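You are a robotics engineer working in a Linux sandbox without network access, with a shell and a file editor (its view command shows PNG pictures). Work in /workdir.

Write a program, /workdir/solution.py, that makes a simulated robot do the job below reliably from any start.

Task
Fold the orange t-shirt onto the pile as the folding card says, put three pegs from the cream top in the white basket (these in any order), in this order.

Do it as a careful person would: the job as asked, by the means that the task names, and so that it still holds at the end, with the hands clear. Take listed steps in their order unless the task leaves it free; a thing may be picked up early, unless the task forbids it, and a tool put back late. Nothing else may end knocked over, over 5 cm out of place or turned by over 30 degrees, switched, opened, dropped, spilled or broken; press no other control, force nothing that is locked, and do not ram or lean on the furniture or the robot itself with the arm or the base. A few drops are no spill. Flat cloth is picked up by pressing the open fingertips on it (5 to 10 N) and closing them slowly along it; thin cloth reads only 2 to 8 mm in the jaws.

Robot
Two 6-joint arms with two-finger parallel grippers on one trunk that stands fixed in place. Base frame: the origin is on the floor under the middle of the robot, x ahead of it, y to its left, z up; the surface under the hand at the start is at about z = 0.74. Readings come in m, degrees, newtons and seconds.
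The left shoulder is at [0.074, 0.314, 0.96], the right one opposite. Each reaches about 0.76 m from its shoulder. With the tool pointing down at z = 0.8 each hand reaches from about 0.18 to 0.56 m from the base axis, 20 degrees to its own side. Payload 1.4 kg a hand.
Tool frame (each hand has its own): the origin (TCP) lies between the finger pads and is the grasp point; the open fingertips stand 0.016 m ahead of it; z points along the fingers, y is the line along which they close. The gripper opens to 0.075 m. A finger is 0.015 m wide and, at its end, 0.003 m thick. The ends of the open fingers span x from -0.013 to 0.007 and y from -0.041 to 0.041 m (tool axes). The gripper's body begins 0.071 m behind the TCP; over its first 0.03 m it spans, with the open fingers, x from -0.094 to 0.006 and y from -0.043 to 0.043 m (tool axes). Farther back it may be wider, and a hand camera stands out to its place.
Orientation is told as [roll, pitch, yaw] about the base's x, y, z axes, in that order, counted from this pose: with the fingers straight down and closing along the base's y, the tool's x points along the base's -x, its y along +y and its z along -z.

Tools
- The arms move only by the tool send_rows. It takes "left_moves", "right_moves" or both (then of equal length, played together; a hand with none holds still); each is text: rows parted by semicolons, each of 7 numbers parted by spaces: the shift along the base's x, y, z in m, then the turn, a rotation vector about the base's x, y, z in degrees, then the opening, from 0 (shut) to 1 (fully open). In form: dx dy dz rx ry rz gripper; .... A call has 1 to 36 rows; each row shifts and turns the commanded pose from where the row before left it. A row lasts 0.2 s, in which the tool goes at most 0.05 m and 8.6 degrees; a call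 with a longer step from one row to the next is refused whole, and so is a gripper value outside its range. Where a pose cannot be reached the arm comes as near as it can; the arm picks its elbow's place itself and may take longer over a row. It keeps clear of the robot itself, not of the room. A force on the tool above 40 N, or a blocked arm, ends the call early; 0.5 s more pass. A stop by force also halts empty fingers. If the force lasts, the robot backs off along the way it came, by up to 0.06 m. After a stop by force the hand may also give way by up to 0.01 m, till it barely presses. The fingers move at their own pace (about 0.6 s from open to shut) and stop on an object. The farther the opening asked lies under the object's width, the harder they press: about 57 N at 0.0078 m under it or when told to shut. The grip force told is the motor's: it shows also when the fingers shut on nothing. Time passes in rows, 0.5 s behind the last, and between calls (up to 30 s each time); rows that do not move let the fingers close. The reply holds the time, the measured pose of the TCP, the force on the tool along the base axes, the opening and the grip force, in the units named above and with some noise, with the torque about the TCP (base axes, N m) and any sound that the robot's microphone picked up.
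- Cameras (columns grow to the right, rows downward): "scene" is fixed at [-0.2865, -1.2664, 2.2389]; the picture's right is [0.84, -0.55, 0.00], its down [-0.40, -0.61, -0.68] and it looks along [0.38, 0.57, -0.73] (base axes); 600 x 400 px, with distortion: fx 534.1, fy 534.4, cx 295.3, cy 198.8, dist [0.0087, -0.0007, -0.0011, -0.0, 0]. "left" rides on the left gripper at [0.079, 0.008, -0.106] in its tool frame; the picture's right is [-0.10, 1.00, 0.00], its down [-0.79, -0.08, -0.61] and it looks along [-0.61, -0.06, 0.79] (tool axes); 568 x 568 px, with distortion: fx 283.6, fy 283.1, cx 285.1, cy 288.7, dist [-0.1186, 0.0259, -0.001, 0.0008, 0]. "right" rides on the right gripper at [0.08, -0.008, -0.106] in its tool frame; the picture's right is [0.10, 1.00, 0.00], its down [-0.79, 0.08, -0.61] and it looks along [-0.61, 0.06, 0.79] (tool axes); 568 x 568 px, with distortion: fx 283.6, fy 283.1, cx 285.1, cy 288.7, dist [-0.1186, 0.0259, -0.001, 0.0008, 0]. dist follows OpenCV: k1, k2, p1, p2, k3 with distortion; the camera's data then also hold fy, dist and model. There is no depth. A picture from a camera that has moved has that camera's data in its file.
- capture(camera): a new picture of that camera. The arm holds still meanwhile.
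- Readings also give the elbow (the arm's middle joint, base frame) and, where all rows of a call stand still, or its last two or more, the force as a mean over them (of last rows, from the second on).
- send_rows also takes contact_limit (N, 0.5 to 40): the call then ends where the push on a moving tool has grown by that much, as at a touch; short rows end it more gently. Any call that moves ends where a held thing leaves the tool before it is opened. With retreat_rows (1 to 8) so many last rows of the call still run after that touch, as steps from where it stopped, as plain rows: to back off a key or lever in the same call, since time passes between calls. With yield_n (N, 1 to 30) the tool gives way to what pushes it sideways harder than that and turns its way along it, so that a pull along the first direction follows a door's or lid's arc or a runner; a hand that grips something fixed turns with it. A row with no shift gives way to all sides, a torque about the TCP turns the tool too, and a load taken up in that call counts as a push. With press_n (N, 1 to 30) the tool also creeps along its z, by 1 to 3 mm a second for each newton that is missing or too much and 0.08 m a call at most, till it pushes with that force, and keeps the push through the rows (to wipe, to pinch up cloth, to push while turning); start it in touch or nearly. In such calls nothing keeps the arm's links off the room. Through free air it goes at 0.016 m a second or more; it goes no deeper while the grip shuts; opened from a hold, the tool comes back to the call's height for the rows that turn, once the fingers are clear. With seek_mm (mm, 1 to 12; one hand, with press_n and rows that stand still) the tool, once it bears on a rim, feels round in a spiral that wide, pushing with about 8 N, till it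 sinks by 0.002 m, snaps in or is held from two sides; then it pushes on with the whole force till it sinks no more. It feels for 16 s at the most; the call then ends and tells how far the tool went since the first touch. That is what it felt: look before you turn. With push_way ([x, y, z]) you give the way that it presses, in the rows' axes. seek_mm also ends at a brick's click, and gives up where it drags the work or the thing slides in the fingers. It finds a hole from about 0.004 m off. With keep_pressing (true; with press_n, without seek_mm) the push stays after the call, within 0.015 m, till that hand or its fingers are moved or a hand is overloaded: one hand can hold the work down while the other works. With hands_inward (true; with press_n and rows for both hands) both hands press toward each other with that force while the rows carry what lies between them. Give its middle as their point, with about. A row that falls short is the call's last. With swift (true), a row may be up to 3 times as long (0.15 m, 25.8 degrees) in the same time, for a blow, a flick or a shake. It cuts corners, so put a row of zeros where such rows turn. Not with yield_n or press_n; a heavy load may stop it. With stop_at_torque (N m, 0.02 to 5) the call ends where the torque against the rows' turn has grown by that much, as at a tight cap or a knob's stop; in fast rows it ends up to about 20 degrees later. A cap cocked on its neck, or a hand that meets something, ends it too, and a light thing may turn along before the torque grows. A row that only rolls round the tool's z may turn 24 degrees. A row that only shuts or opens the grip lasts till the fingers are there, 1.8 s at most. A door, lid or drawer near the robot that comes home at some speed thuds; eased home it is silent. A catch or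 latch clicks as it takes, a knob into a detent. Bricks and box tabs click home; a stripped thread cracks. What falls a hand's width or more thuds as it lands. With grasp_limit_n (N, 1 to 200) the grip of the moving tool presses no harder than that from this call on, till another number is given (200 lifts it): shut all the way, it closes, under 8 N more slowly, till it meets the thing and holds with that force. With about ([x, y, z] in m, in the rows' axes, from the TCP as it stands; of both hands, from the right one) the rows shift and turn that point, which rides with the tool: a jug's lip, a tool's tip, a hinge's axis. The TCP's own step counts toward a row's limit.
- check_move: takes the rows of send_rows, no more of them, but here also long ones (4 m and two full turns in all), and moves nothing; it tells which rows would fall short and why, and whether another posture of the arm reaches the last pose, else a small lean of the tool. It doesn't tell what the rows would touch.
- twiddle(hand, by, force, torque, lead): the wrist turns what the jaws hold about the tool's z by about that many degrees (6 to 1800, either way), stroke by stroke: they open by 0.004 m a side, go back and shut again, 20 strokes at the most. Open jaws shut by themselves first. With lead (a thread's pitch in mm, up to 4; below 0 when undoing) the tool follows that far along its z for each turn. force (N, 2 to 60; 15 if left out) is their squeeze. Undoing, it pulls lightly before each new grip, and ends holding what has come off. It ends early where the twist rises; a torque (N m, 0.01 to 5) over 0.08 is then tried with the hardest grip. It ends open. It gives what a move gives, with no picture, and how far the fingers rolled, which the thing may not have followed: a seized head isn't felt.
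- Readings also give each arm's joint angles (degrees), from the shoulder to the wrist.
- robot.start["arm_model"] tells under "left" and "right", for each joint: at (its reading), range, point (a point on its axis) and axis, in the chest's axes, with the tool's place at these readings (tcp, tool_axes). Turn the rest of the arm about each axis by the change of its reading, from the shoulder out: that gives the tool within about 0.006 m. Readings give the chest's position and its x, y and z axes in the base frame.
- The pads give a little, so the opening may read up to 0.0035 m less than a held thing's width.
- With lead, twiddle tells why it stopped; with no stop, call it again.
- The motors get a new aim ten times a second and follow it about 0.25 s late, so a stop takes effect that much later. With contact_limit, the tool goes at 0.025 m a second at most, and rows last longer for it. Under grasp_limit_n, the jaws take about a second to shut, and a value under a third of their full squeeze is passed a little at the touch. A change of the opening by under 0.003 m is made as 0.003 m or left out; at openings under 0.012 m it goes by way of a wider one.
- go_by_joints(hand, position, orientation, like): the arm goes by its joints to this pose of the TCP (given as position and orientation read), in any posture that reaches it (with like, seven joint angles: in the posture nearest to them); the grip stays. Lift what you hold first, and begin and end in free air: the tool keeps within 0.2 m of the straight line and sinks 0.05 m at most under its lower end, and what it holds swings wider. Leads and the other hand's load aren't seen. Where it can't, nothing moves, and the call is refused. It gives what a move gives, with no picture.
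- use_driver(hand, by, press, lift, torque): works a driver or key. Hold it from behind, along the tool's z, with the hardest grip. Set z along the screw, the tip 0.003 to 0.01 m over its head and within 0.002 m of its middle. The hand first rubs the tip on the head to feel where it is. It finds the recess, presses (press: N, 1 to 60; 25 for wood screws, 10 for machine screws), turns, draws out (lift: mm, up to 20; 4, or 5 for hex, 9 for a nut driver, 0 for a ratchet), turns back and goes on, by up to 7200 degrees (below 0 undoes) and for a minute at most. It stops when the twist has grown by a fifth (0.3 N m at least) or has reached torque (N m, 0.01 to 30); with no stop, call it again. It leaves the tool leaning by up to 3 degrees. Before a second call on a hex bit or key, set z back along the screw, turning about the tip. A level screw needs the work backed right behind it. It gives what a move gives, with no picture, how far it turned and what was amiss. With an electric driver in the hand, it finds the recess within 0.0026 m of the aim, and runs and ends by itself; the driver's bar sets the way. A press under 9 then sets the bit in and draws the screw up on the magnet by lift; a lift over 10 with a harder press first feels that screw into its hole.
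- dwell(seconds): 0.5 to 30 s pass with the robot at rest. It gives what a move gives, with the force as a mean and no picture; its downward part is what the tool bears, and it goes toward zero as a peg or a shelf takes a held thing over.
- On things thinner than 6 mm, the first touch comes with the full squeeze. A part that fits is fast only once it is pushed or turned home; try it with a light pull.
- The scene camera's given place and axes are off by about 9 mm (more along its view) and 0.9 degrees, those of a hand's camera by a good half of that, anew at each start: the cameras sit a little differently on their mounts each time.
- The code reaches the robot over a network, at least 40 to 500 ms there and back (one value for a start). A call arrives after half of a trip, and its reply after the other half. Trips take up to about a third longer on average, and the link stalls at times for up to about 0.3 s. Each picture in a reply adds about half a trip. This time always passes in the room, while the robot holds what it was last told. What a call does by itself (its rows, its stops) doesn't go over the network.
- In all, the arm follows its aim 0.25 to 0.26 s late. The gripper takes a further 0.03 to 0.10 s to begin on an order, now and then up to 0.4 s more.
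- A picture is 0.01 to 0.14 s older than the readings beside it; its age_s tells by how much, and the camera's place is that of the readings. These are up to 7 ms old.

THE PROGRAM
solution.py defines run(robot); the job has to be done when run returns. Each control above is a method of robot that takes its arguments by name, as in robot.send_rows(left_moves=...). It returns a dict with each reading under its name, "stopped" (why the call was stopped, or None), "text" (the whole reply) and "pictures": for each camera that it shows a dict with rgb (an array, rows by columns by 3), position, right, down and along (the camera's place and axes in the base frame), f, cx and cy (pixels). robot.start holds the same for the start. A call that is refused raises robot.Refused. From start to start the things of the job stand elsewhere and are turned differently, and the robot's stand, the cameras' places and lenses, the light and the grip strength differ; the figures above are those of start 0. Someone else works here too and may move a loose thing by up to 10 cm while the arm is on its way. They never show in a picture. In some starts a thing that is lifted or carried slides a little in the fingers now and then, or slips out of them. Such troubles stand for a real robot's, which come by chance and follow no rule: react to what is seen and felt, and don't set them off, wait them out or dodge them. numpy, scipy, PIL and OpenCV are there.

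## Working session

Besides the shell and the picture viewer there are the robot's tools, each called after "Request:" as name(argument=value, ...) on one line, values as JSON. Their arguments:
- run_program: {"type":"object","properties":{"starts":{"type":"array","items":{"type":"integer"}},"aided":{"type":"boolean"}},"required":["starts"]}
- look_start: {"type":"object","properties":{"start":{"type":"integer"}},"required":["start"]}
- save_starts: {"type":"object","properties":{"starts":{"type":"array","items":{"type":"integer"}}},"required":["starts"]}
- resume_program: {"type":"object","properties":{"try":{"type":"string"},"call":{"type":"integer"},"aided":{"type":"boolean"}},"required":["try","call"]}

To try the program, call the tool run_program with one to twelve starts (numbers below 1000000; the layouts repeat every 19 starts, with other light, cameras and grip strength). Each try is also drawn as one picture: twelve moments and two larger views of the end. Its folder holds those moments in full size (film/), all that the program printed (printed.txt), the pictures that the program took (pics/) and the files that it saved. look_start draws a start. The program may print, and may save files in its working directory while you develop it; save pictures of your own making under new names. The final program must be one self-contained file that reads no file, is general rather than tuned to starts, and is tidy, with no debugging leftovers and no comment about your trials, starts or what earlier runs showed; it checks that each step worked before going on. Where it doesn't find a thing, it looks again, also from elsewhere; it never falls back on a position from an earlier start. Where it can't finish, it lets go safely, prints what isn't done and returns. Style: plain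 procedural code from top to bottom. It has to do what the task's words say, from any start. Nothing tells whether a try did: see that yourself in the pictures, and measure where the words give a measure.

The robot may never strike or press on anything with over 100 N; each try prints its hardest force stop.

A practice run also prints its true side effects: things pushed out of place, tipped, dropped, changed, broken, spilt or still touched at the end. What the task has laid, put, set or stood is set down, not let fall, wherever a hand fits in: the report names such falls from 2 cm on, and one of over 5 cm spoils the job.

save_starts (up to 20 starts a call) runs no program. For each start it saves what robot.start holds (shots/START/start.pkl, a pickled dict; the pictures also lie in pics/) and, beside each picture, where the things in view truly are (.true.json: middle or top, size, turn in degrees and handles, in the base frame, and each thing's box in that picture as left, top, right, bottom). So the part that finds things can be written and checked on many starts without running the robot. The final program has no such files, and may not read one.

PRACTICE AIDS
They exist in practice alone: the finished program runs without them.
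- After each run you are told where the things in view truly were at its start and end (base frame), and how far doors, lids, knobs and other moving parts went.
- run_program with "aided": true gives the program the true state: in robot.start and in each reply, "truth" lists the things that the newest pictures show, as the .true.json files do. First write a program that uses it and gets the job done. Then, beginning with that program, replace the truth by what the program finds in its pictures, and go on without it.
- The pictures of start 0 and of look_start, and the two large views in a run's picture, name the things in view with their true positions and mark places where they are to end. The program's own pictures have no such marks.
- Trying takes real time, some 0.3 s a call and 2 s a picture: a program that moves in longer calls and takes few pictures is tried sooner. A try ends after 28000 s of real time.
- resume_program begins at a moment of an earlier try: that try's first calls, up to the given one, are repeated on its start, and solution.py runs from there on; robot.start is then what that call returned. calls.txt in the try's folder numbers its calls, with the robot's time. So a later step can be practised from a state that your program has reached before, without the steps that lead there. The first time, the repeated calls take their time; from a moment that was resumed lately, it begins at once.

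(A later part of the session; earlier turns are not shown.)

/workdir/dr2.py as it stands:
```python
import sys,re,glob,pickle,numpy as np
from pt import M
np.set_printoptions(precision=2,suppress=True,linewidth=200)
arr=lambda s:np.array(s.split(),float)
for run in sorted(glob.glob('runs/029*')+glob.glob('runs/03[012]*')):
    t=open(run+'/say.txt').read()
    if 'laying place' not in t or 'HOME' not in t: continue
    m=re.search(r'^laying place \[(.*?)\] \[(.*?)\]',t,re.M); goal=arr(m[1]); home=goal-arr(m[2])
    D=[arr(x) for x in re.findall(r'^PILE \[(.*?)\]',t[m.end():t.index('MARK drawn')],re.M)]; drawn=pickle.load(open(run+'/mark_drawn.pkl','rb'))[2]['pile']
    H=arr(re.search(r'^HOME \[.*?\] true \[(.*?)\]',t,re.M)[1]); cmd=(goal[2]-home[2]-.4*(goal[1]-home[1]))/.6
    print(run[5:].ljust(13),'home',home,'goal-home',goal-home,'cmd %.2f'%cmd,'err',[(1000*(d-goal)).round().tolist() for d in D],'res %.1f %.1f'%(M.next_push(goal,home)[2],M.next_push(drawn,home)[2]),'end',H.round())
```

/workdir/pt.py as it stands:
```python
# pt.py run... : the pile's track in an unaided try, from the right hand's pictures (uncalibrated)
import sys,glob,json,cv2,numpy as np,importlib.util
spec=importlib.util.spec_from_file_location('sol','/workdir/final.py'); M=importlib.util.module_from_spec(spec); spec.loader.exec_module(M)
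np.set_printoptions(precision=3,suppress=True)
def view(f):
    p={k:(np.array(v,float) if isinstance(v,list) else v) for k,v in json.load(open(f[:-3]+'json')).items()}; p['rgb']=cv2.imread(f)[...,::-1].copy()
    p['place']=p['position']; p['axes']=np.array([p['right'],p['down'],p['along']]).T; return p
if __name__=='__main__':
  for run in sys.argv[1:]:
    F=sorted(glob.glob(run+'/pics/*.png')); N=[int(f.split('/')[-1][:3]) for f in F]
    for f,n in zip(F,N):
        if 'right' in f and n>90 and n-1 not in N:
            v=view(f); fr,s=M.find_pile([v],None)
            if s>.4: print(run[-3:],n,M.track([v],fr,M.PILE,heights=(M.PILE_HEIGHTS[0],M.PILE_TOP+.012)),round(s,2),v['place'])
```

```bash
cd /workdir; python3 dr2.py; python3 pt.py runs/033_start207; cat core.py
```

```text
029_start118  home [ 0.38 -0.39 -0.03] goal-home [0.01 0.23 0.07] cmd -0.03 err [[-2.0, -3.0, -103.0]] res 0.5 0.1 end [ -1.   2. -87.]
029_start151  home [ 0.44 -0.57 -0.02] goal-home [-0.03  0.39  0.23] cmd 0.11 err [[8.0, -13.0, 43.0]] res 0.5 0.8 end [ -9.   1. -35.]
029_start78   home [ 0.47 -0.66 -0.24] goal-home [-0.04  0.35  0.45] cmd 0.52 err [[7.0, 1.0, 64.0]] res 1.4 1.3 end [  22.   -3. -105.]
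029_start89   home [ 0.47 -0.54 -0.04] goal-home [-0.05  0.34  0.15] cmd 0.02 err [[8.0, -3.0, -37.0]] res 0.8 0.8 end [ -0.   7. -70.]
029_start90   home [ 0.55 -0.6   0.24] goal-home [-0.09  0.37 -0.08] cmd -0.37 err [[9.0, -3.0, -198.0]] res 0.4 0.9 end [   5.   11. -192.]
029_start91   home [ 0.44 -0.63  0.17] goal-home [-0.03  0.38  0.  ] cmd -0.25 err [[6.0, -1.0, -147.0]] res 0.6 0.3 end [ 7. -0. 17.]
030_start100  home [ 0.45 -0.61  0.21] goal-home [-0.03  0.36 -0.07] cmd -0.37 err [[24.0, -16.0, 326.0]] res 0.7 6.7 end [ -22.   -1. -384.]
030_start77   home [ 0.44 -0.59 -0.32] goal-home [-0.01  0.41  0.45] cmd 0.48 err [[4.0, -4.0, 55.0]] res 1.3 1.3 end [0. 4. 0.]
030_start83   home [ 0.55 -0.58  0.16] goal-home [-0.11  0.26  0.23] cmd 0.20 err [[17.0, -7.0, 68.0]] res 0.9 0.9 end [ 0.  3. 52.]
030_start85   home [ 0.43 -0.64 -0.1 ] goal-home [-0.02  0.46  0.23] cmd 0.07 err [[6.0, -1.0, -74.0]] res 0.5 0.5 end [-8. -1. 70.]
030_start88   home [ 0.49 -0.55 -0.03] goal-home [-0.06  0.39  0.23] cmd 0.12 err [[7.0, -6.0, 29.0]] res 0.7 0.7 end [ 3.  2. 17.]
031_start105  home [ 0.46 -0.61  0.46] goal-home [-0.08  0.37 -0.08] cmd -0.37 err [[4.0, -1.0, -240.0]] res 1.7 1.1 end [  7.  -5. -35.]
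031_start109  home [ 0.55 -0.6   0.24] goal-home [-0.09  0.37 -0.08] cmd -0.37 err [[11.0, -14.0, -75.0]] res 0.4 0.4 end [  5. -10. -17.]
031_start110  home [ 0.44 -0.63  0.17] goal-home [-0.02  0.39 -0.07] cmd -0.38 err [[9.0, -4.0, -246.0]] res 0.6 0.7 end [ -6. -11.   0.]
031_start119  home [ 0.45 -0.61  0.21] goal-home [-0.04  0.36 -0.08] cmd -0.37 err [[10.0, -2.0, -172.0]] res 0.4 0.4 end [  1.  -4. -17.]
031_start137  home [ 0.39 -0.39 -0.03] goal-home [0.01 0.22 0.15] cmd 0.11 err [[-3.0, -6.0, 10.0]] res 0.8 0.9 end [  3.   1. -70.]
031_start170  home [ 0.44 -0.58  0.01] goal-home [-0.03  0.4   0.15] cmd -0.01 err [[7.0, -2.0, -89.0]] res 0.4 0.2 end [-1. -4.  0.]
032_start114  home [ 0.4  -0.49 -0.02] goal-home [0.01 0.31 0.07] cmd -0.08 err [[2.0, 5.0, -121.0]] res 0.4 0.0 end [ -3.  -1. -35.]
032_start116  home [ 0.47 -0.66 -0.24] goal-home [-0.04  0.34  0.45] cmd 0.52 err [[9.0, -4.0, 74.0]] res 1.4 1.3 end [  8.   9. -35.]
032_start117  home [ 0.39 -0.39  0.21] goal-home [-0.01  0.23 -0.07] cmd -0.28 err [[-2.0, 13.0, -127.0]] res 1.1 0.7 end [  2.  -2. -52.]
032_start120  home [ 0.46 -0.45 -0.38] goal-home [0.02 0.27 0.45] cmd 0.57 err [[-3.0, -13.0, 105.0]] res 1.3 1.9 end [25. -3. 87.]
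032_start130  home [ 0.49 -0.49 -0.4 ] goal-home [0.01 0.31 0.45] cmd 0.54 err [[1.0, -11.0, 67.0]] res 1.4 1.3 end [ 3.  6. 70.]
032_start138  home [ 0.45 -0.62  0.2 ] goal-home [-0.04  0.35  0.  ] cmd -0.23 err [[10.0, -9.0, -80.0]] res 0.6 0.7 end [  9.  -3. -17.]
207 116 [ 0.513 -0.556 -0.202] 0.81 [ 0.335 -0.502  1.078]
207 126 [ 0.532 -0.245  0.365] 0.81 [ 0.393 -0.261  1.074]
207 150 [ 0.556 -0.222 -1.051] 0.58 [ 0.378 -0.289  1.06 ]
207 155 [ 0.556 -0.224 -1.06 ] 0.58 [ 0.381 -0.29   1.066]
207 157 [ 0.557 -0.224 -1.064] 0.58 [ 0.381 -0.29   1.066]
207 166 [ 0.555 -0.348  0.202] 0.55 [ 0.377 -0.362  1.059]
207 175 [ 0.575 -0.449  0.132] 0.54 [ 0.38  -0.453  1.065]
207 185 [ 0.561 -0.54  -0.099] 0.56 [ 0.342 -0.525  1.069]
207 194 [ 0.581 -0.563 -0.122] 0.56 [ 0.344 -0.517  1.069]
"""Folds the orange t-shirt onto the pile as the folding card says, then puts the three pegs into the white basket.

The shirt lies on its front. Its sides are folded in, its hem is laid over its shoulders, and the packet is turned over
onto the pile, which is drawn within both hands' reach for that and then pushed back. The shirt's known outline serves
to calibrate the arms and the cameras, so that all poses below are true ones, of the fingertips, in metres and radians.
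A frame is (x, y, angle) on the table; u and v are the coordinates in it.
"""
import cv2
import numpy as np
from scipy.spatial.transform import Rotation

HANDS = ("left", "right")
SIDE = {"left": 1.0, "right": -1.0}
UP = np.array([0.0, 0.0, 1.0])
DOWN = np.diag([-1.0, 1.0, -1.0])

# The arms: the joints that move, a posture to reckon from, and how the soft joints give and stick.
JOINTS = [0, 1, 3, 4, 5, 6]
SQUARE_ARM = np.radians([0, 0, 90, 90, 90, 0])
STIFFNESS = np.array([80.0, 80.0, 80.0, 10.0, 10.0, 10.0])
FRICTION = np.radians([0.2, 0.85, 0.6, 0.7, 0.4, 0.8])
WRIST_SAG = 0.021
FAST = 0.04

# The grippers: how far the fingertips stand ahead of the TCP, openings in m and forces in N.
TIP = 0.016
FULL_OPEN = 0.075
PINCH = 0.036
PEG_OPENING = 0.042
THINNEST = 0.0012
PINCH_FORCE = 7.0
SLIDE_FORCE = 4.5

# Four corners of the gripper's body and its camera, in the tool's axes, and where each meets the robot's platform.
HAND_CORNERS = np.array([[0, 0.055, -0.071], [0, -0.055, -0.071], [-0.094, 0.055, -0.071], [-0.094, -0.055, -0.071],
                         [0.079, 0, -0.106]])
PLATFORM_FRONT = np.array([0.172, 0.172, 0.172, 0.172, 0.192])
PLATFORM_TOP = np.array([0.93, 0.93, 0.93, 0.93, 0.885])

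# Heights; a pair gives that of an edge which faces the camera and that of one which faces away.
TABLE = 0.74
CLOTH = TABLE + 0.002
PILE_TOP = TABLE + 0.042
BASKET_FLOOR = TABLE + 0.004
BASKET_RIM = TABLE + 0.05
STRIP_HEIGHTS = (TABLE + 0.004, TABLE + 0.006)
PACKET_HEIGHTS = (TABLE + 0.007, TABLE + 0.016)
PILE_HEIGHTS = (TABLE + 0.010, TABLE + 0.032)

# The t-shirt, flat and with its sides folded in to a strip: u from the hem to the collar, v from its middle line.
HALF_OUTLINE = np.array([[0.0, 0.1665], [0.261, 0.1651], [0.2446, 0.2013], [0.3407, 0.2561], [0.3974, 0.1521],
                         [0.4312, 0.066], [0.4423, 0.0527], [0.4308, 0.032], [0.4266, 0.0]])
OUTLINE = np.vstack([HALF_OUTLINE, (HALF_OUTLINE * [1, -1])[-2::-1]])
HALF_STRIP = np.vstack([[[0.0, 0.085], [0.42, 0.096]], HALF_OUTLINE[5:]])
STRIP = np.vstack([HALF_STRIP, (HALF_STRIP * [1, -1])[-2::-1]])
MIDDLE = np.array([0.22, 0.0])
NECK = HALF_OUTLINE[-1]
HALF_WIDTH = 0.09
LANE = 0.06

# The folded t-shirt, the pile and the basket about their centres, and a peg's half length and half width.
CENTRE = np.zeros(2)
CORNERS = np.array([[-1, 1], [1, 1], [1, -1], [-1, -1]])
PACKET = CORNERS * [0.11, 0.094]
PILE = CORNERS * [0.1145, 0.0945]
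BASKET = CORNERS * [0.0975, 0.1075]
PEG = np.array([0.036, 0.0085])


class Trouble(Exception):
    """A step could not be done."""


# ---------------------------------------------------------------- geometry

def turn(vector):
    return cv2.Rodrigues(np.asarray(vector, float))[0]


def turn_vector(matrix):
    return Rotation.from_matrix(matrix).as_rotvec()


def unit(vector):
    return np.asarray(vector, float) / max(np.linalg.norm(vector), 1e-9)


def heading(angle):
    return np.array([np.cos(angle), np.sin(angle)])


def bearing(vector):
    return np.arctan2(vector[1], vector[0])


def wrap(angle, period=2 * np.pi):
    return (angle + period / 2) % period - period / 2


def cost_of(choice):
    return choice[0]


def at(xy, z):
    return np.array([xy[0], xy[1], z])


def to_world(frame, points):
    c, s = heading(frame[2])
    return np.asarray(points, float) @ np.array([[c, s], [-s, c]]) + frame[:2]


def to_frame(frame, points):
    c, s = heading(frame[2])
    return (np.asarray(points, float)[..., :2] - frame[:2]) @ np.array([[c, -s], [s, c]])


def tool_axes(yaw, lean=0.0, roll=0.0):
    """Fingers down, turned by yaw, their tips swung ahead by lean and to the left by roll."""
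    return turn([0, 0, yaw]) @ turn([roll, 0, 0]) @ turn([0, -lean, 0]) @ DOWN


# ---------------------------------------------------------------- the arms

def forward(arm, q):
    """TCP, tool axes, and the joints' points and axes at the joint angles q."""
    axes, shift, points, directions = np.eye(3), np.zeros(3), [], []
    for point, axis, angle in zip(arm["points"], arm["axes"], q - arm["at"]):
        points.append(axes @ point + shift)
        directions.append(axes @ axis)
        axes = axes @ turn(axis * angle)
        shift = points[-1] - axes @ point
    return axes @ arm["tcp"] + shift, axes @ arm["tool"], np.array(points), np.array(directions)


def true_forward(arm, q):
    """As forward, from the joints' readings, with the calibrated offsets, the wrist's sag and the arm's true stand."""
    q = q + arm["offsets"]
    q[3] -= WRIST_SAG * np.sin(np.sum((q - SQUARE_ARM)[1:4]))
    tcp, tool, points, directions = forward(arm, q)
    tilt, foot = turn(arm["stand"][:3]), arm["points"][0]
    shift = foot - tilt @ foot + arm["stand"][3:]
    return tilt @ tcp + shift, tilt @ tool, points @ tilt.T + shift, directions @ tilt.T


def inverse(arm, tip, axes):
    """Joint readings that truly put the fingertips there, and how much room they leave (below 0: out of reach)."""
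    tcp, tool, points, directions = arm["square"]
    untilt = turn(-arm["stand"][:3])
    tip, axes = points[0] + untilt @ (tip - arm["stand"][3:] - points[0]), untilt @ axes
    wrist0 = at(points[5], points[4][2])
    wrist = tip - TIP * axes[:, 2] - axes @ tool.T @ (tcp - wrist0)
    swing = bearing(wrist - points[0])
    m = turn([0, 0, -swing]) @ axes @ tool.T
    pitch, side, roll = np.arctan2(m[0, 2], m[2, 2]), -np.arcsin(np.clip(m[1, 2], -1, 1)), np.arctan2(m[1, 0], m[1, 1])
    link = points[3][2] - wrist0[2]
    out = np.linalg.norm((wrist - points[0])[:2]) + link * np.sin(pitch) - (points[1][0] - points[0][0])
    rise = wrist[2] + link * np.cos(pitch) - points[1][2]
    upper, fore = points[2] - points[1], points[3] - points[2]
    a, b, span = np.linalg.norm(upper), np.linalg.norm(fore), np.hypot(out, rise)
    bend = np.arccos(np.clip((span ** 2 - a * a - b * b) / (2 * a * b), -1, 1))
    shoulder = np.arctan2(out, rise) - np.arctan2(b * np.sin(bend), a + b * np.cos(bend))
    elbow = bend - np.arctan2(fore[0], fore[2])
    change = np.array([swing * directions[0][2], shoulder, elbow, pitch + WRIST_SAG * np.sin(pitch) - shoulder - elbow,
                       side * directions[4][0], roll * directions[5][2]])
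    q = SQUARE_ARM + change - arm["offsets"]
    room = min(np.min(q - arm["range"][:, 0]), np.min(arm["range"][:, 1] - q), 2.8 * (a + b - span))
    return q, room


def make_arm(start, hand):
    """An arm's geometry, its calibration and the state of its commands."""
    model, chest = start["arm_model"][hand], np.array(start["chest position"])
    arm = {"at": np.radians(model["at"])[JOINTS], "range": np.radians(model["range"])[JOINTS],
           "points": np.array(model["point"])[JOINTS] + chest,
           "axes": np.array([unit(model["axis"][j]) for j in JOINTS]), "tcp": np.array(model["tcp"]) + chest,
           "tool": Rotation.from_matrix(np.array(model["tool_axes"]).T).as_matrix(),
           "offsets": np.zeros(6), "mount": np.zeros(6), "stand": np.zeros(6), "astray": False,
           "grip": min(1.0, start[hand + "_width"] / FULL_OPEN)}
    arm["square"] = forward(arm, SQUARE_ARM)
    arm["base"] = arm["points"][0][:2]
    take_reading(arm, start, hand)
    return arm


def take_reading(arm, reply, hand):
    """Makes the measured pose the commanded one."""
    arm.update(command=read_pose(reply, hand), aim=read_joints(reply, hand), drag=np.zeros(6), trim=np.zeros(3))


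def read_pose(reply, hand):
    axes = Rotation.from_euler("xyz", reply[hand + "_orientation"], degrees=True).as_matrix() @ DOWN
    return np.array(reply[hand + "_position"]), axes


def read_joints(reply, hand):
    return np.radians(reply[hand + "_joint angles"])[JOINTS]


def true_pose(job, hand):
    """Where the fingertips and the tool's axes truly are."""
    tcp, axes = true_forward(job[hand], read_joints(job["reply"], hand))[:2]
    return tcp + TIP * axes[:, 2], axes


def body_gap(job, hand, tip, axes):
    """How far the gripper and its camera stay in front of the robot's own platform."""
    tcp, tool = forward(job[hand], inverse(job[hand], tip, axes)[0])[:2]
    points = tcp + HAND_CORNERS @ tool.T
    return np.min(np.maximum(points[:, 0] - PLATFORM_FRONT, points[:, 2] - PLATFORM_TOP))


def reaches(job, hand, tip, axes, margin=0.04):
    return inverse(job[hand], tip, axes)[1] > margin and body_gap(job, hand, tip, axes) > 0


def command_for(arm, tip, axes, push=0.0):
    """The next pose to command so that the fingertips get there and press down with this force.

    It allows for the joints' springiness and for the friction that holds each joint back.
    """
    q = inverse(arm, tip + arm["trim"], axes)[0]
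    tcp, tool, pivots, directions = forward(arm, q)
    q = q - push * np.cross(directions, tcp + TIP * tool[:, 2] - pivots)[:, 2] / STIFFNESS
    arm["drag"], arm["aim"] = np.clip(arm["drag"] + 4 * (q - arm["aim"]), -FRICTION, FRICTION), q
    return forward(arm, np.clip(q + arm["drag"], *(arm["range"] + [0.02, -0.02]).T))[:2]


def note_stop(job, hands=HANDS):
    """A stop leaves the hands, also one that stood still, commanded to where they are."""
    for hand in hands:
        take_reading(job[hand], job["reply"], hand)
        job[hand]["goal"] = true_pose(job, hand)


def row_text(rows):
    return "; ".join(" ".join(f"{value:.5f}" for value in row) for row in rows)


def play(job, paths, **options):
    """Sends a row for each (fingertips, axes, opening[, push]) of each hand's path; tells whether all were run."""
    commands = {hand: [job[hand]["command"] + (job[hand]["grip"],)]
                + [command_for(job[hand], tip, axes, *push) + (grip,) for tip, axes, grip, *push in path]
                for hand, path in paths.items()}
    rows = {hand: [] for hand in paths}
    for i in range(len(next(iter(paths.values())))):
        steps = {hand: np.r_[c[i + 1][0] - c[i][0], np.degrees(turn_vector(c[i + 1][1] @ c[i][1].T))]
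                 for hand, c in commands.items()}
        parts = int(max(max(np.linalg.norm(s[:3]) / 0.049, np.linalg.norm(s[3:]) / 8.5) for s in steps.values())) + 1
        for hand, step in steps.items():
            grips = np.linspace(commands[hand][i][2], commands[hand][i + 1][2], parts + 1)[1:]
            rows[hand] += [np.r_[step / parts, np.clip(grip, 0, 1)] for grip in grips]
    whole = True
    for first in range(0, len(next(iter(rows.values()))), 36):
        reply = job["robot"].send_rows(**{hand + "_moves": row_text(rows[hand][first:first + 36]) for hand in rows},
                                       **options)
        job["reply"] = reply
        astray = "approached as far" in reply["text"]
        whole = not reply["stopped"] and not astray
        if not whole:
            break
    for hand, path in paths.items():
        arm = job[hand]
        arm["command"], arm["grip"], arm["goal"] = commands[hand][-1][:2], path[-1][2], path[-1][:2]
        arm["astray"] = arm["astray"] or astray
< truncated lines 298-365 >
...--------------------------------- the cameras

def as_view(job, name, picture):
    """A picture together with its camera's calibrated place."""
    view = dict(picture, name=name)
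    view["given"] = (np.array(picture["position"], float),
                     Rotation.from_matrix(np.array([picture["right"], picture["down"], picture["along"]]).T).as_matrix())
    if name in HANDS:
        tcp, axes = read_pose(job["reply"], name)
        view["q"] = read_joints(job["reply"], name)
        view["on_tool"] = (axes.T @ (view["given"][0] - tcp), axes.T @ view["given"][1])
    view["wobble"] = np.zeros(3)
    place_camera(job, view)
    return view


def place_camera(job, view):
    """Sets the view's true place and axes from the calibration."""
    if view["name"] in HANDS:
        arm = job[view["name"]]
        tcp, tool, points, directions = true_forward(arm, view["q"])
        view["place"] = tcp + tool @ (view["on_tool"][0] + arm["mount"][3:])
        view["axes"] = turn(view["wobble"]) @ tool @ turn(arm["mount"][:3]) @ view["on_tool"][1]
        view["chain"] = (tool, points, directions)
    else:
        view["place"] = view["given"][0] + job["scene_mount"][3:]
        view["axes"] = turn(job["scene_mount"][:3]) @ view["given"][1]


def look(job, name):
    return as_view(job, name, job["robot"].capture(camera=name)["pictures"][name])


def project(view, points):
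    local = (np.asarray(points, float) - view["place"]) @ view["axes"]
    depth = np.maximum(local[..., 2], 1e-3)
    x, y = local[..., 0] / depth, local[..., 1] / depth
    k1, k2, p1, p2, k3 = view.get("dist", np.zeros(5))
    r2 = np.minimum(x * x + y * y, 4.0)
    radial = 1 + r2 * (k1 + r2 * (k2 + r2 * k3))
    column = view["f"] * (x * radial + 2 * p1 * x * y + p2 * (r2 + 2 * x * x)) + view["cx"]
    row = view.get("fy", view["f"]) * (y * radial + p1 * (r2 + 2 * y * y) + 2 * p2 * x * y) + view["cy"]
    pixels = np.stack([column, row], -1)
    pixels[(local[..., 2] < 0.01) | (r2 >= 4.0)] = -1000
    return pixels


def sight_lines(view, pixels):
    """Directions of these pixels in the camera's own axes."""
    matrix = np.array([[view["f"], 0, view["cx"]], [0, view.get("fy", view["f"]), view["cy"]], [0, 0, 1]])
    flat = cv2.undistortPointsIter(np.asarray(pixels, float).reshape(-1, 1, 2), matrix,
                                   np.array(view.get("dist", np.zeros(5)), float), None, None, (3, 20, 1e-6))[:, 0]
    return np.c_[flat, np.ones(len(flat))]


def on_level(view, lines, z):
    rays = lines @ view["axes"].T
    return view["place"] + rays * ((z - view["place"][2]) / np.minimum(rays[:, 2], -0.02))[:, None]


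def grid(frame, u_range, v_range, cell):
    u, v = np.meshgrid(np.arange(*u_range, cell), np.arange(*v_range, cell), indexing="ij")
    return to_world(frame, np.stack([u, v], -1))


def sample(view, image, points, z):
    """What the image shows at these table points, taken to lie at the height z; 0 outside the picture."""
    pixels = project(view, np.dstack([points, np.full(points.shape[:2], z)])).astype(np.float32)
    return cv2.remap(image, pixels[..., 0], pixels[..., 1], cv2.INTER_LINEAR)


def smooth(view):
    if "smooth" not in view:
        view["smooth"] = cv2.GaussianBlur(view["rgb"].astype(np.float32), (0, 0), 0.7)
    return view["smooth"]


def orange_mask(view):
    r, g, b = np.moveaxis(smooth(view), -1, 0)
    mask = (r - b > 0.40 * (r + b + 12)) & (g > 0.45 * r) & (g < 0.95 * r) & (r > 45)
    return cv2.morphologyEx(mask.astype(np.uint8), cv2.MORPH_OPEN, np.ones((3, 3), np.uint8))


def bare_mask(view):
    """Light, nearly grey pixels: the table top and the like, but not the robot's dark parts."""
    r, g, b = np.moveaxis(smooth(view), -1, 0)
    return ((np.abs(r - b) < 0.3 * (r + b)) & (g > 0.55 * np.percentile(g[::4, ::4], 85))).astype(np.uint8)


def orange_edges(view, step=3):
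    """Sight lines to the places where orange cloth borders on the light table, and to points just outside them."""
    mask, image = orange_mask(view), smooth(view)
    contours = [c[::step, 0] for c in cv2.findContours(mask, cv2.RETR_LIST, cv2.CHAIN_APPROX_NONE)[0] if len(c) > 40]
    pixels = np.vstack(contours + [np.zeros((0, 2), int)])
    pixels = pixels[np.all((pixels > 6) & (pixels < np.array(mask.shape[::-1]) - 7), axis=1)]
    if len(pixels) == 0:
        return np.zeros((0, 3)), np.zeros((0, 3))
    soft = cv2.GaussianBlur(mask.astype(np.float32), (0, 0), 1.5)
    outward = -np.stack([cv2.Sobel(soft, cv2.CV_32F, *d)[pixels[:, 1], pixels[:, 0]] for d in ((1, 0), (0, 1))], 1)
    outward /= np.linalg.norm(outward, axis=1)[:, None] + 1e-9
    across = (pixels[:, None] + outward[:, None] * np.arange(-4, 5.1, 0.5)[None, :, None]).astype(np.float32)
    profile = cv2.remap(image, across[..., 0], across[..., 1], cv2.INTER_LINEAR)
    inside, outside = profile[:, :2].mean(1), profile[:, -2:].mean(1)
    clear = (outside[:, 1] > 0.75 * inside[:, 1]) & (outside[:, 2] > inside[:, 2] + 25)
    blue = (profile[..., 2] - inside[:, 2:]) / np.maximum(outside[:, 2:] - inside[:, 2:], 1)
    edge = pixels + outward * (0.5 * np.clip(1 - blue, 0, 1).sum(1) - 4.25)[:, None]
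    along = outward[:, ::-1] * [1, -1]
    return sight_lines(view, edge)[clear], sight_lines(view, edge + along)[clear]


def edges_on_table(view, low=CLOTH, high=CLOTH):
    """The cloth's edge as points with their outward normals: low where it faces the camera, else high."""
    if "edges" not in view:
        view["edges"] = orange_edges(view)
    points, beside = (on_level(view, lines, low) for lines in view["edges"])
    along = (beside - points)[:, :2]
    normals = along[:, ::-1] * [1, -1] / (np.linalg.norm(along, axis=1)[:, None] + 1e-9)
    facing = (normals * (view["place"] - points)[:, :2]).sum(1) > 0
    return on_level(view, view["edges"][0], np.where(facing, low, high)), normals


def match_outline(frame, outline, points, normals, used=None):
    """For each edge point: its distance outside the nearest side that faces its way, that side's normal, and the gap."""
    corners = to_world(frame, outline)
    sides = np.roll(corners, -1, 0) - corners
    lengths = np.linalg.norm(sides, axis=1)
    facing = sides[:, ::-1] * [-1, 1] / lengths[:, None]
    offset = points[:, None, :2] - corners
    share = np.clip((offset * sides).sum(-1) / lengths ** 2, 0, 1)
    gap = np.linalg.norm(offset - share[..., None] * sides, axis=-1) + (normals @ facing.T < 0.75)
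    if used is not None:
        gap[:, ~used] += 1
    side, each = gap.argmin(1), np.arange(len(points))
    return (offset[each, side] * facing[side]).sum(1), facing[side], gap[each, side]


def orange_votes(view):
    return orange_mask(view).astype(np.float32) - bare_mask(view)


def find_shape(views, votes_in, outline, angles, z, apart_from=None):
    """The frame in which this outline has most votes for it inside and most against it around, and its score up to 1."""
    cell, origin = 0.008, np.array([-0.2, -1.3, 0.0])
    points = grid(origin, (0, 1.5), (0, 2.4), cell)
    votes = np.clip(sum(sample(view, votes_in(view), points, z) for view in views), -1, 1)
    if apart_from is not None:
        cv2.fillPoly(votes, [np.round((apart_from - origin[:2])[:, ::-1] / cell).astype(np.int32)], -1.0)
    middle, best = (outline.min(0) + outline.max(0)) / 2, (-np.inf, None)
    for angle in np.radians(angles):
        shape = np.zeros((85, 85), np.float32)
        corners = to_world(np.array([0, 0, angle]), outline - middle) / cell + 42
        cv2.fillPoly(shape, [np.round(corners[:, ::-1]).astype(np.int32)], 1.0)
        rim = cv2.dilate(shape, np.ones((7, 7), np.uint8)) - shape
        score = cv2.matchTemplate(votes, shape - rim, cv2.TM_CCORR) / (shape.sum() + rim.sum())
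        i, j = np.unravel_index(score.argmax(), score.shape)
        if score[i, j] > best[0]:
            centre = origin[:2] + (np.array([i, j]) + 42) * cell
            best = (score[i, j], np.r_[centre - middle[0] * heading(angle), angle])
    return best[1], best[0]


def calibrate(job, views, shirt, touches=()):
    """Fits the shirt's frame, the joints' offsets and the cameras' mounts so that all views show the shirt's outline,
    and so that the fingertips lie on it at the touches (hand, joint readings).

    Returns the frame and how many edge points agree with it.
    """
    arm_spread = np.r_[np.radians([0.8, 1.2, 1.6, 2.8, 2.3, 1.8]), [0.006] * 3, [0.003] * 3,
                       0.009, 0.007, 0.0001, 0.006, 0.005, 0.004]
    spread = np.r_[0.05, 0.05, 0.1, [0.016] * 3, [0.012] * 3, arm_spread, arm_spread, [0.003] * 3 * len(views)]
    first = {"left": 9, "right": 27}
    x = np.concatenate([np.zeros(3), job["scene_mount"]]
                       + [job[hand][key] for hand in HANDS for key in ("offsets", "mount", "stand")]
                       + [view["wobble"] for view in views])
    for scale in (40, 40, 30, 30, 20, 20, 14, 10, 7, 5, 3.5, 2.5, 2, 1.5, 1.5):
        normal, pull, agreeing = np.diag(spread ** -2.0), -x / spread ** 2, 0
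        frame = shirt + x[:3]
        for k, view in enumerate(views):
            place_camera(job, view)
            points, normals = edges_on_table(view)
            error, facing, gap = match_outline(frame, OUTLINE, points, normals)
            rays = points - view["place"]
            distance = np.linalg.norm(rays, axis=1)
            pixel = distance ** 2 / -rays[:, 2] / view["f"]
            push = np.c_[facing, -(facing * rays[:, :2]).sum(1) / rays[:, 2]]
            slope = np.zeros((len(points), len(x)))
            lever = points[:, :2] - frame[:2]
            slope[:, :3] = -np.c_[facing, lever[:, 0] * facing[:, 1] - lever[:, 1] * facing[:, 0]]
            swing = np.cross(rays, push)
            if view["name"] in HANDS:
                tool, pivots, directions = view["chain"]
                by_joint = (np.cross(points[:, None] - pivots, push[:, None]) * directions).sum(-1)
                i = first[view["name"]]
                slope[:, i:i + 18] = np.c_[by_joint, swing @ tool, push @ tool, np.cross(points - pivots[0], push), push]
                slope[:, 45 + 3 * k:48 + 3 * k] = swing
            else:
                slope[:, 3:9] = np.c_[swing, push]
            near = pixel * (scale if view["name"] in HANDS else max(0.3 * scale, 1.0))
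            weight = (distance < 2.5) / (1 + (gap / near) ** 2) ** 2 / (2 * pixel + 1.5 * near) ** 2
            normal += slope.T @ (slope * weight[:, None])
            pull -= slope.T @ (error * weight)
            agreeing += (gap < near).sum()
        for hand, q in touches:
            tcp, tool, pivots, directions = true_forward(job[hand], q)
            tip, slope = tcp + TIP * tool[:, 2], np.zeros(len(x))
            slope[first[hand]:first[hand] + 18] = np.r_[np.cross(directions, tip - pivots)[:, 2], np.zeros(6),
                                                        np.cross(tip - pivots[0], UP), UP]
            normal += np.outer(slope, slope) / 0.0005 ** 2
            pull -= slope * (tip[2] - CLOTH) / 0.0005 ** 2
        x += np.linalg.solve(normal, pull)
        job["scene_mount"] = x[3:9].copy()
        for hand, i in first.items():
            job[hand]["offsets"], job[hand]["mount"], job[hand]["stand"] = x[i:i + 18].reshape(3, 6).copy()
        for k, view in enumerate(views):
            view["wobble"] = x[45 + 3 * k:48 + 3 * k].copy()
    for view in views:
        place_camera(job, view)
    for hand in HANDS:
        job[hand]["goal"] = true_pose(job, hand)
    return shirt + x[:3], agreeing


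# ---------------------------------------------------------------- getting about

def within_reach(job, hand, tip, axes, most_lean=0.6):
    """The pose leaned away from the arm's base as far as needed, and shifted or turned if that is not enough."""
    outward = at(unit(tip[:2] - job[hand]["base"]), 0)
    for back in (0, 0.01, 0.02, 0.03, 0.045, 0.06, 0.08, 0.11, 0.15, 0.2, 0.3):
        for lean in np.arange(0, most_lean + 1e-6, 0.02):
            place, leaned = tip - back * outward, turn(lean * np.cross(outward, UP)) @ axes
            if inverse(job[hand], place, leaned)[1] > 0.07:
                while body_gap(job, hand, place, leaned) < 0:
                    place = place + [0.002, 0, 0]
                return place, leaned
    q = np.clip(inverse(job[hand], tip, axes)[0], *(job[hand]["range"] + [0.06, -0.06]).T)
    tcp, axes = true_forward(job[hand], q)[:2]
    return tcp + TIP * axes[:, 2], axes


def within_roll(job, hand, tip, axes, margin=0.09):
    """The axes turned about the fingers as far as the wrist's range asks."""
    q, (least, most) = inverse(job[hand], tip, axes)[0], job[hand]["range"][5]
    return turn((np.clip(q[5], least + margin, most - margin) - q[5]) * true_forward(job[hand], q)[3][5]) @ axes


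def travel(job, goals):
    """Swings the hands through free air to (fingertips, axes, opening), each joint turning evenly."""
    ends = {hand: np.array([inverse(job[hand], *pose[:2])[0] for pose in (job[hand]["goal"], goal)])
            for hand, goal in goals.items()}
    count = 2 + int(max(np.max(np.abs(last - first) * [12, 10, 10, 8, 8, 7]) for first, last in ends.values()))
    paths = {}
    for hand, (first, last) in ends.items():
        poses = [true_forward(job[hand], q)[:2] for q in np.linspace(first, last, count)[1:]]
        lowest = min(job[hand]["goal"][0][2], goals[hand][0][2])
        tips = [tcp + TIP * axes[:, 2] for tcp, axes in poses]
        paths[hand] = [within_reach(job, hand, at(tip, max(tip[2], lowest)), axes) + (goals[hand][2],)
                       for tip, (_, axes) in zip(tips, poses)] + [goals[hand]]
        job[hand]["trim"] = np.zeros(3)
    if not carry(job, paths):
        return False
    find_commands(job, goals)
    return True


def visit(job, poses, grip=1.0):
    """Takes the hands to (fingertips, yaw, lean) and returns their pictures."""
    if move(job, (FAST, {hand: within_reach(job, hand, np.array(tip), tool_axes(yaw, lean)) + (grip,)
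                         for hand, (tip, yaw, lean) in poses.items()}), (FAST, {})):
        find_commands(job, poses)
    return [look(job, hand) for hand in poses]


def over(job, hand, tip, axes, height):
    """The pose so high over the table at this place."""
    return within_reach(job, hand, at(tip, TABLE + height), axes, 0.8)


def park(job, hands):
    """Takes the open hands up and out of each other's way."""
    y = to_world(job["first"], MIDDLE)[1] if "first" in job else 0.0
    travel(job, {hand: within_reach(job, hand, np.array([0.28, y / 2 + SIDE[hand] * 0.37, 0.98]), tool_axes(0.0)) + (1.0,)
                 for hand in hands})


def begin(robot):
    """The record of all that is known about the robot and the table; the steps add to it."""
    job = {"robot": robot, "reply": robot.start, "scene_mount": np.zeros(6), "tried": []}
    for hand in HANDS:
        job[hand] = make_arm(robot.start, hand)
        job[hand]["goal"] = true_pose(job, hand)
    return job
```

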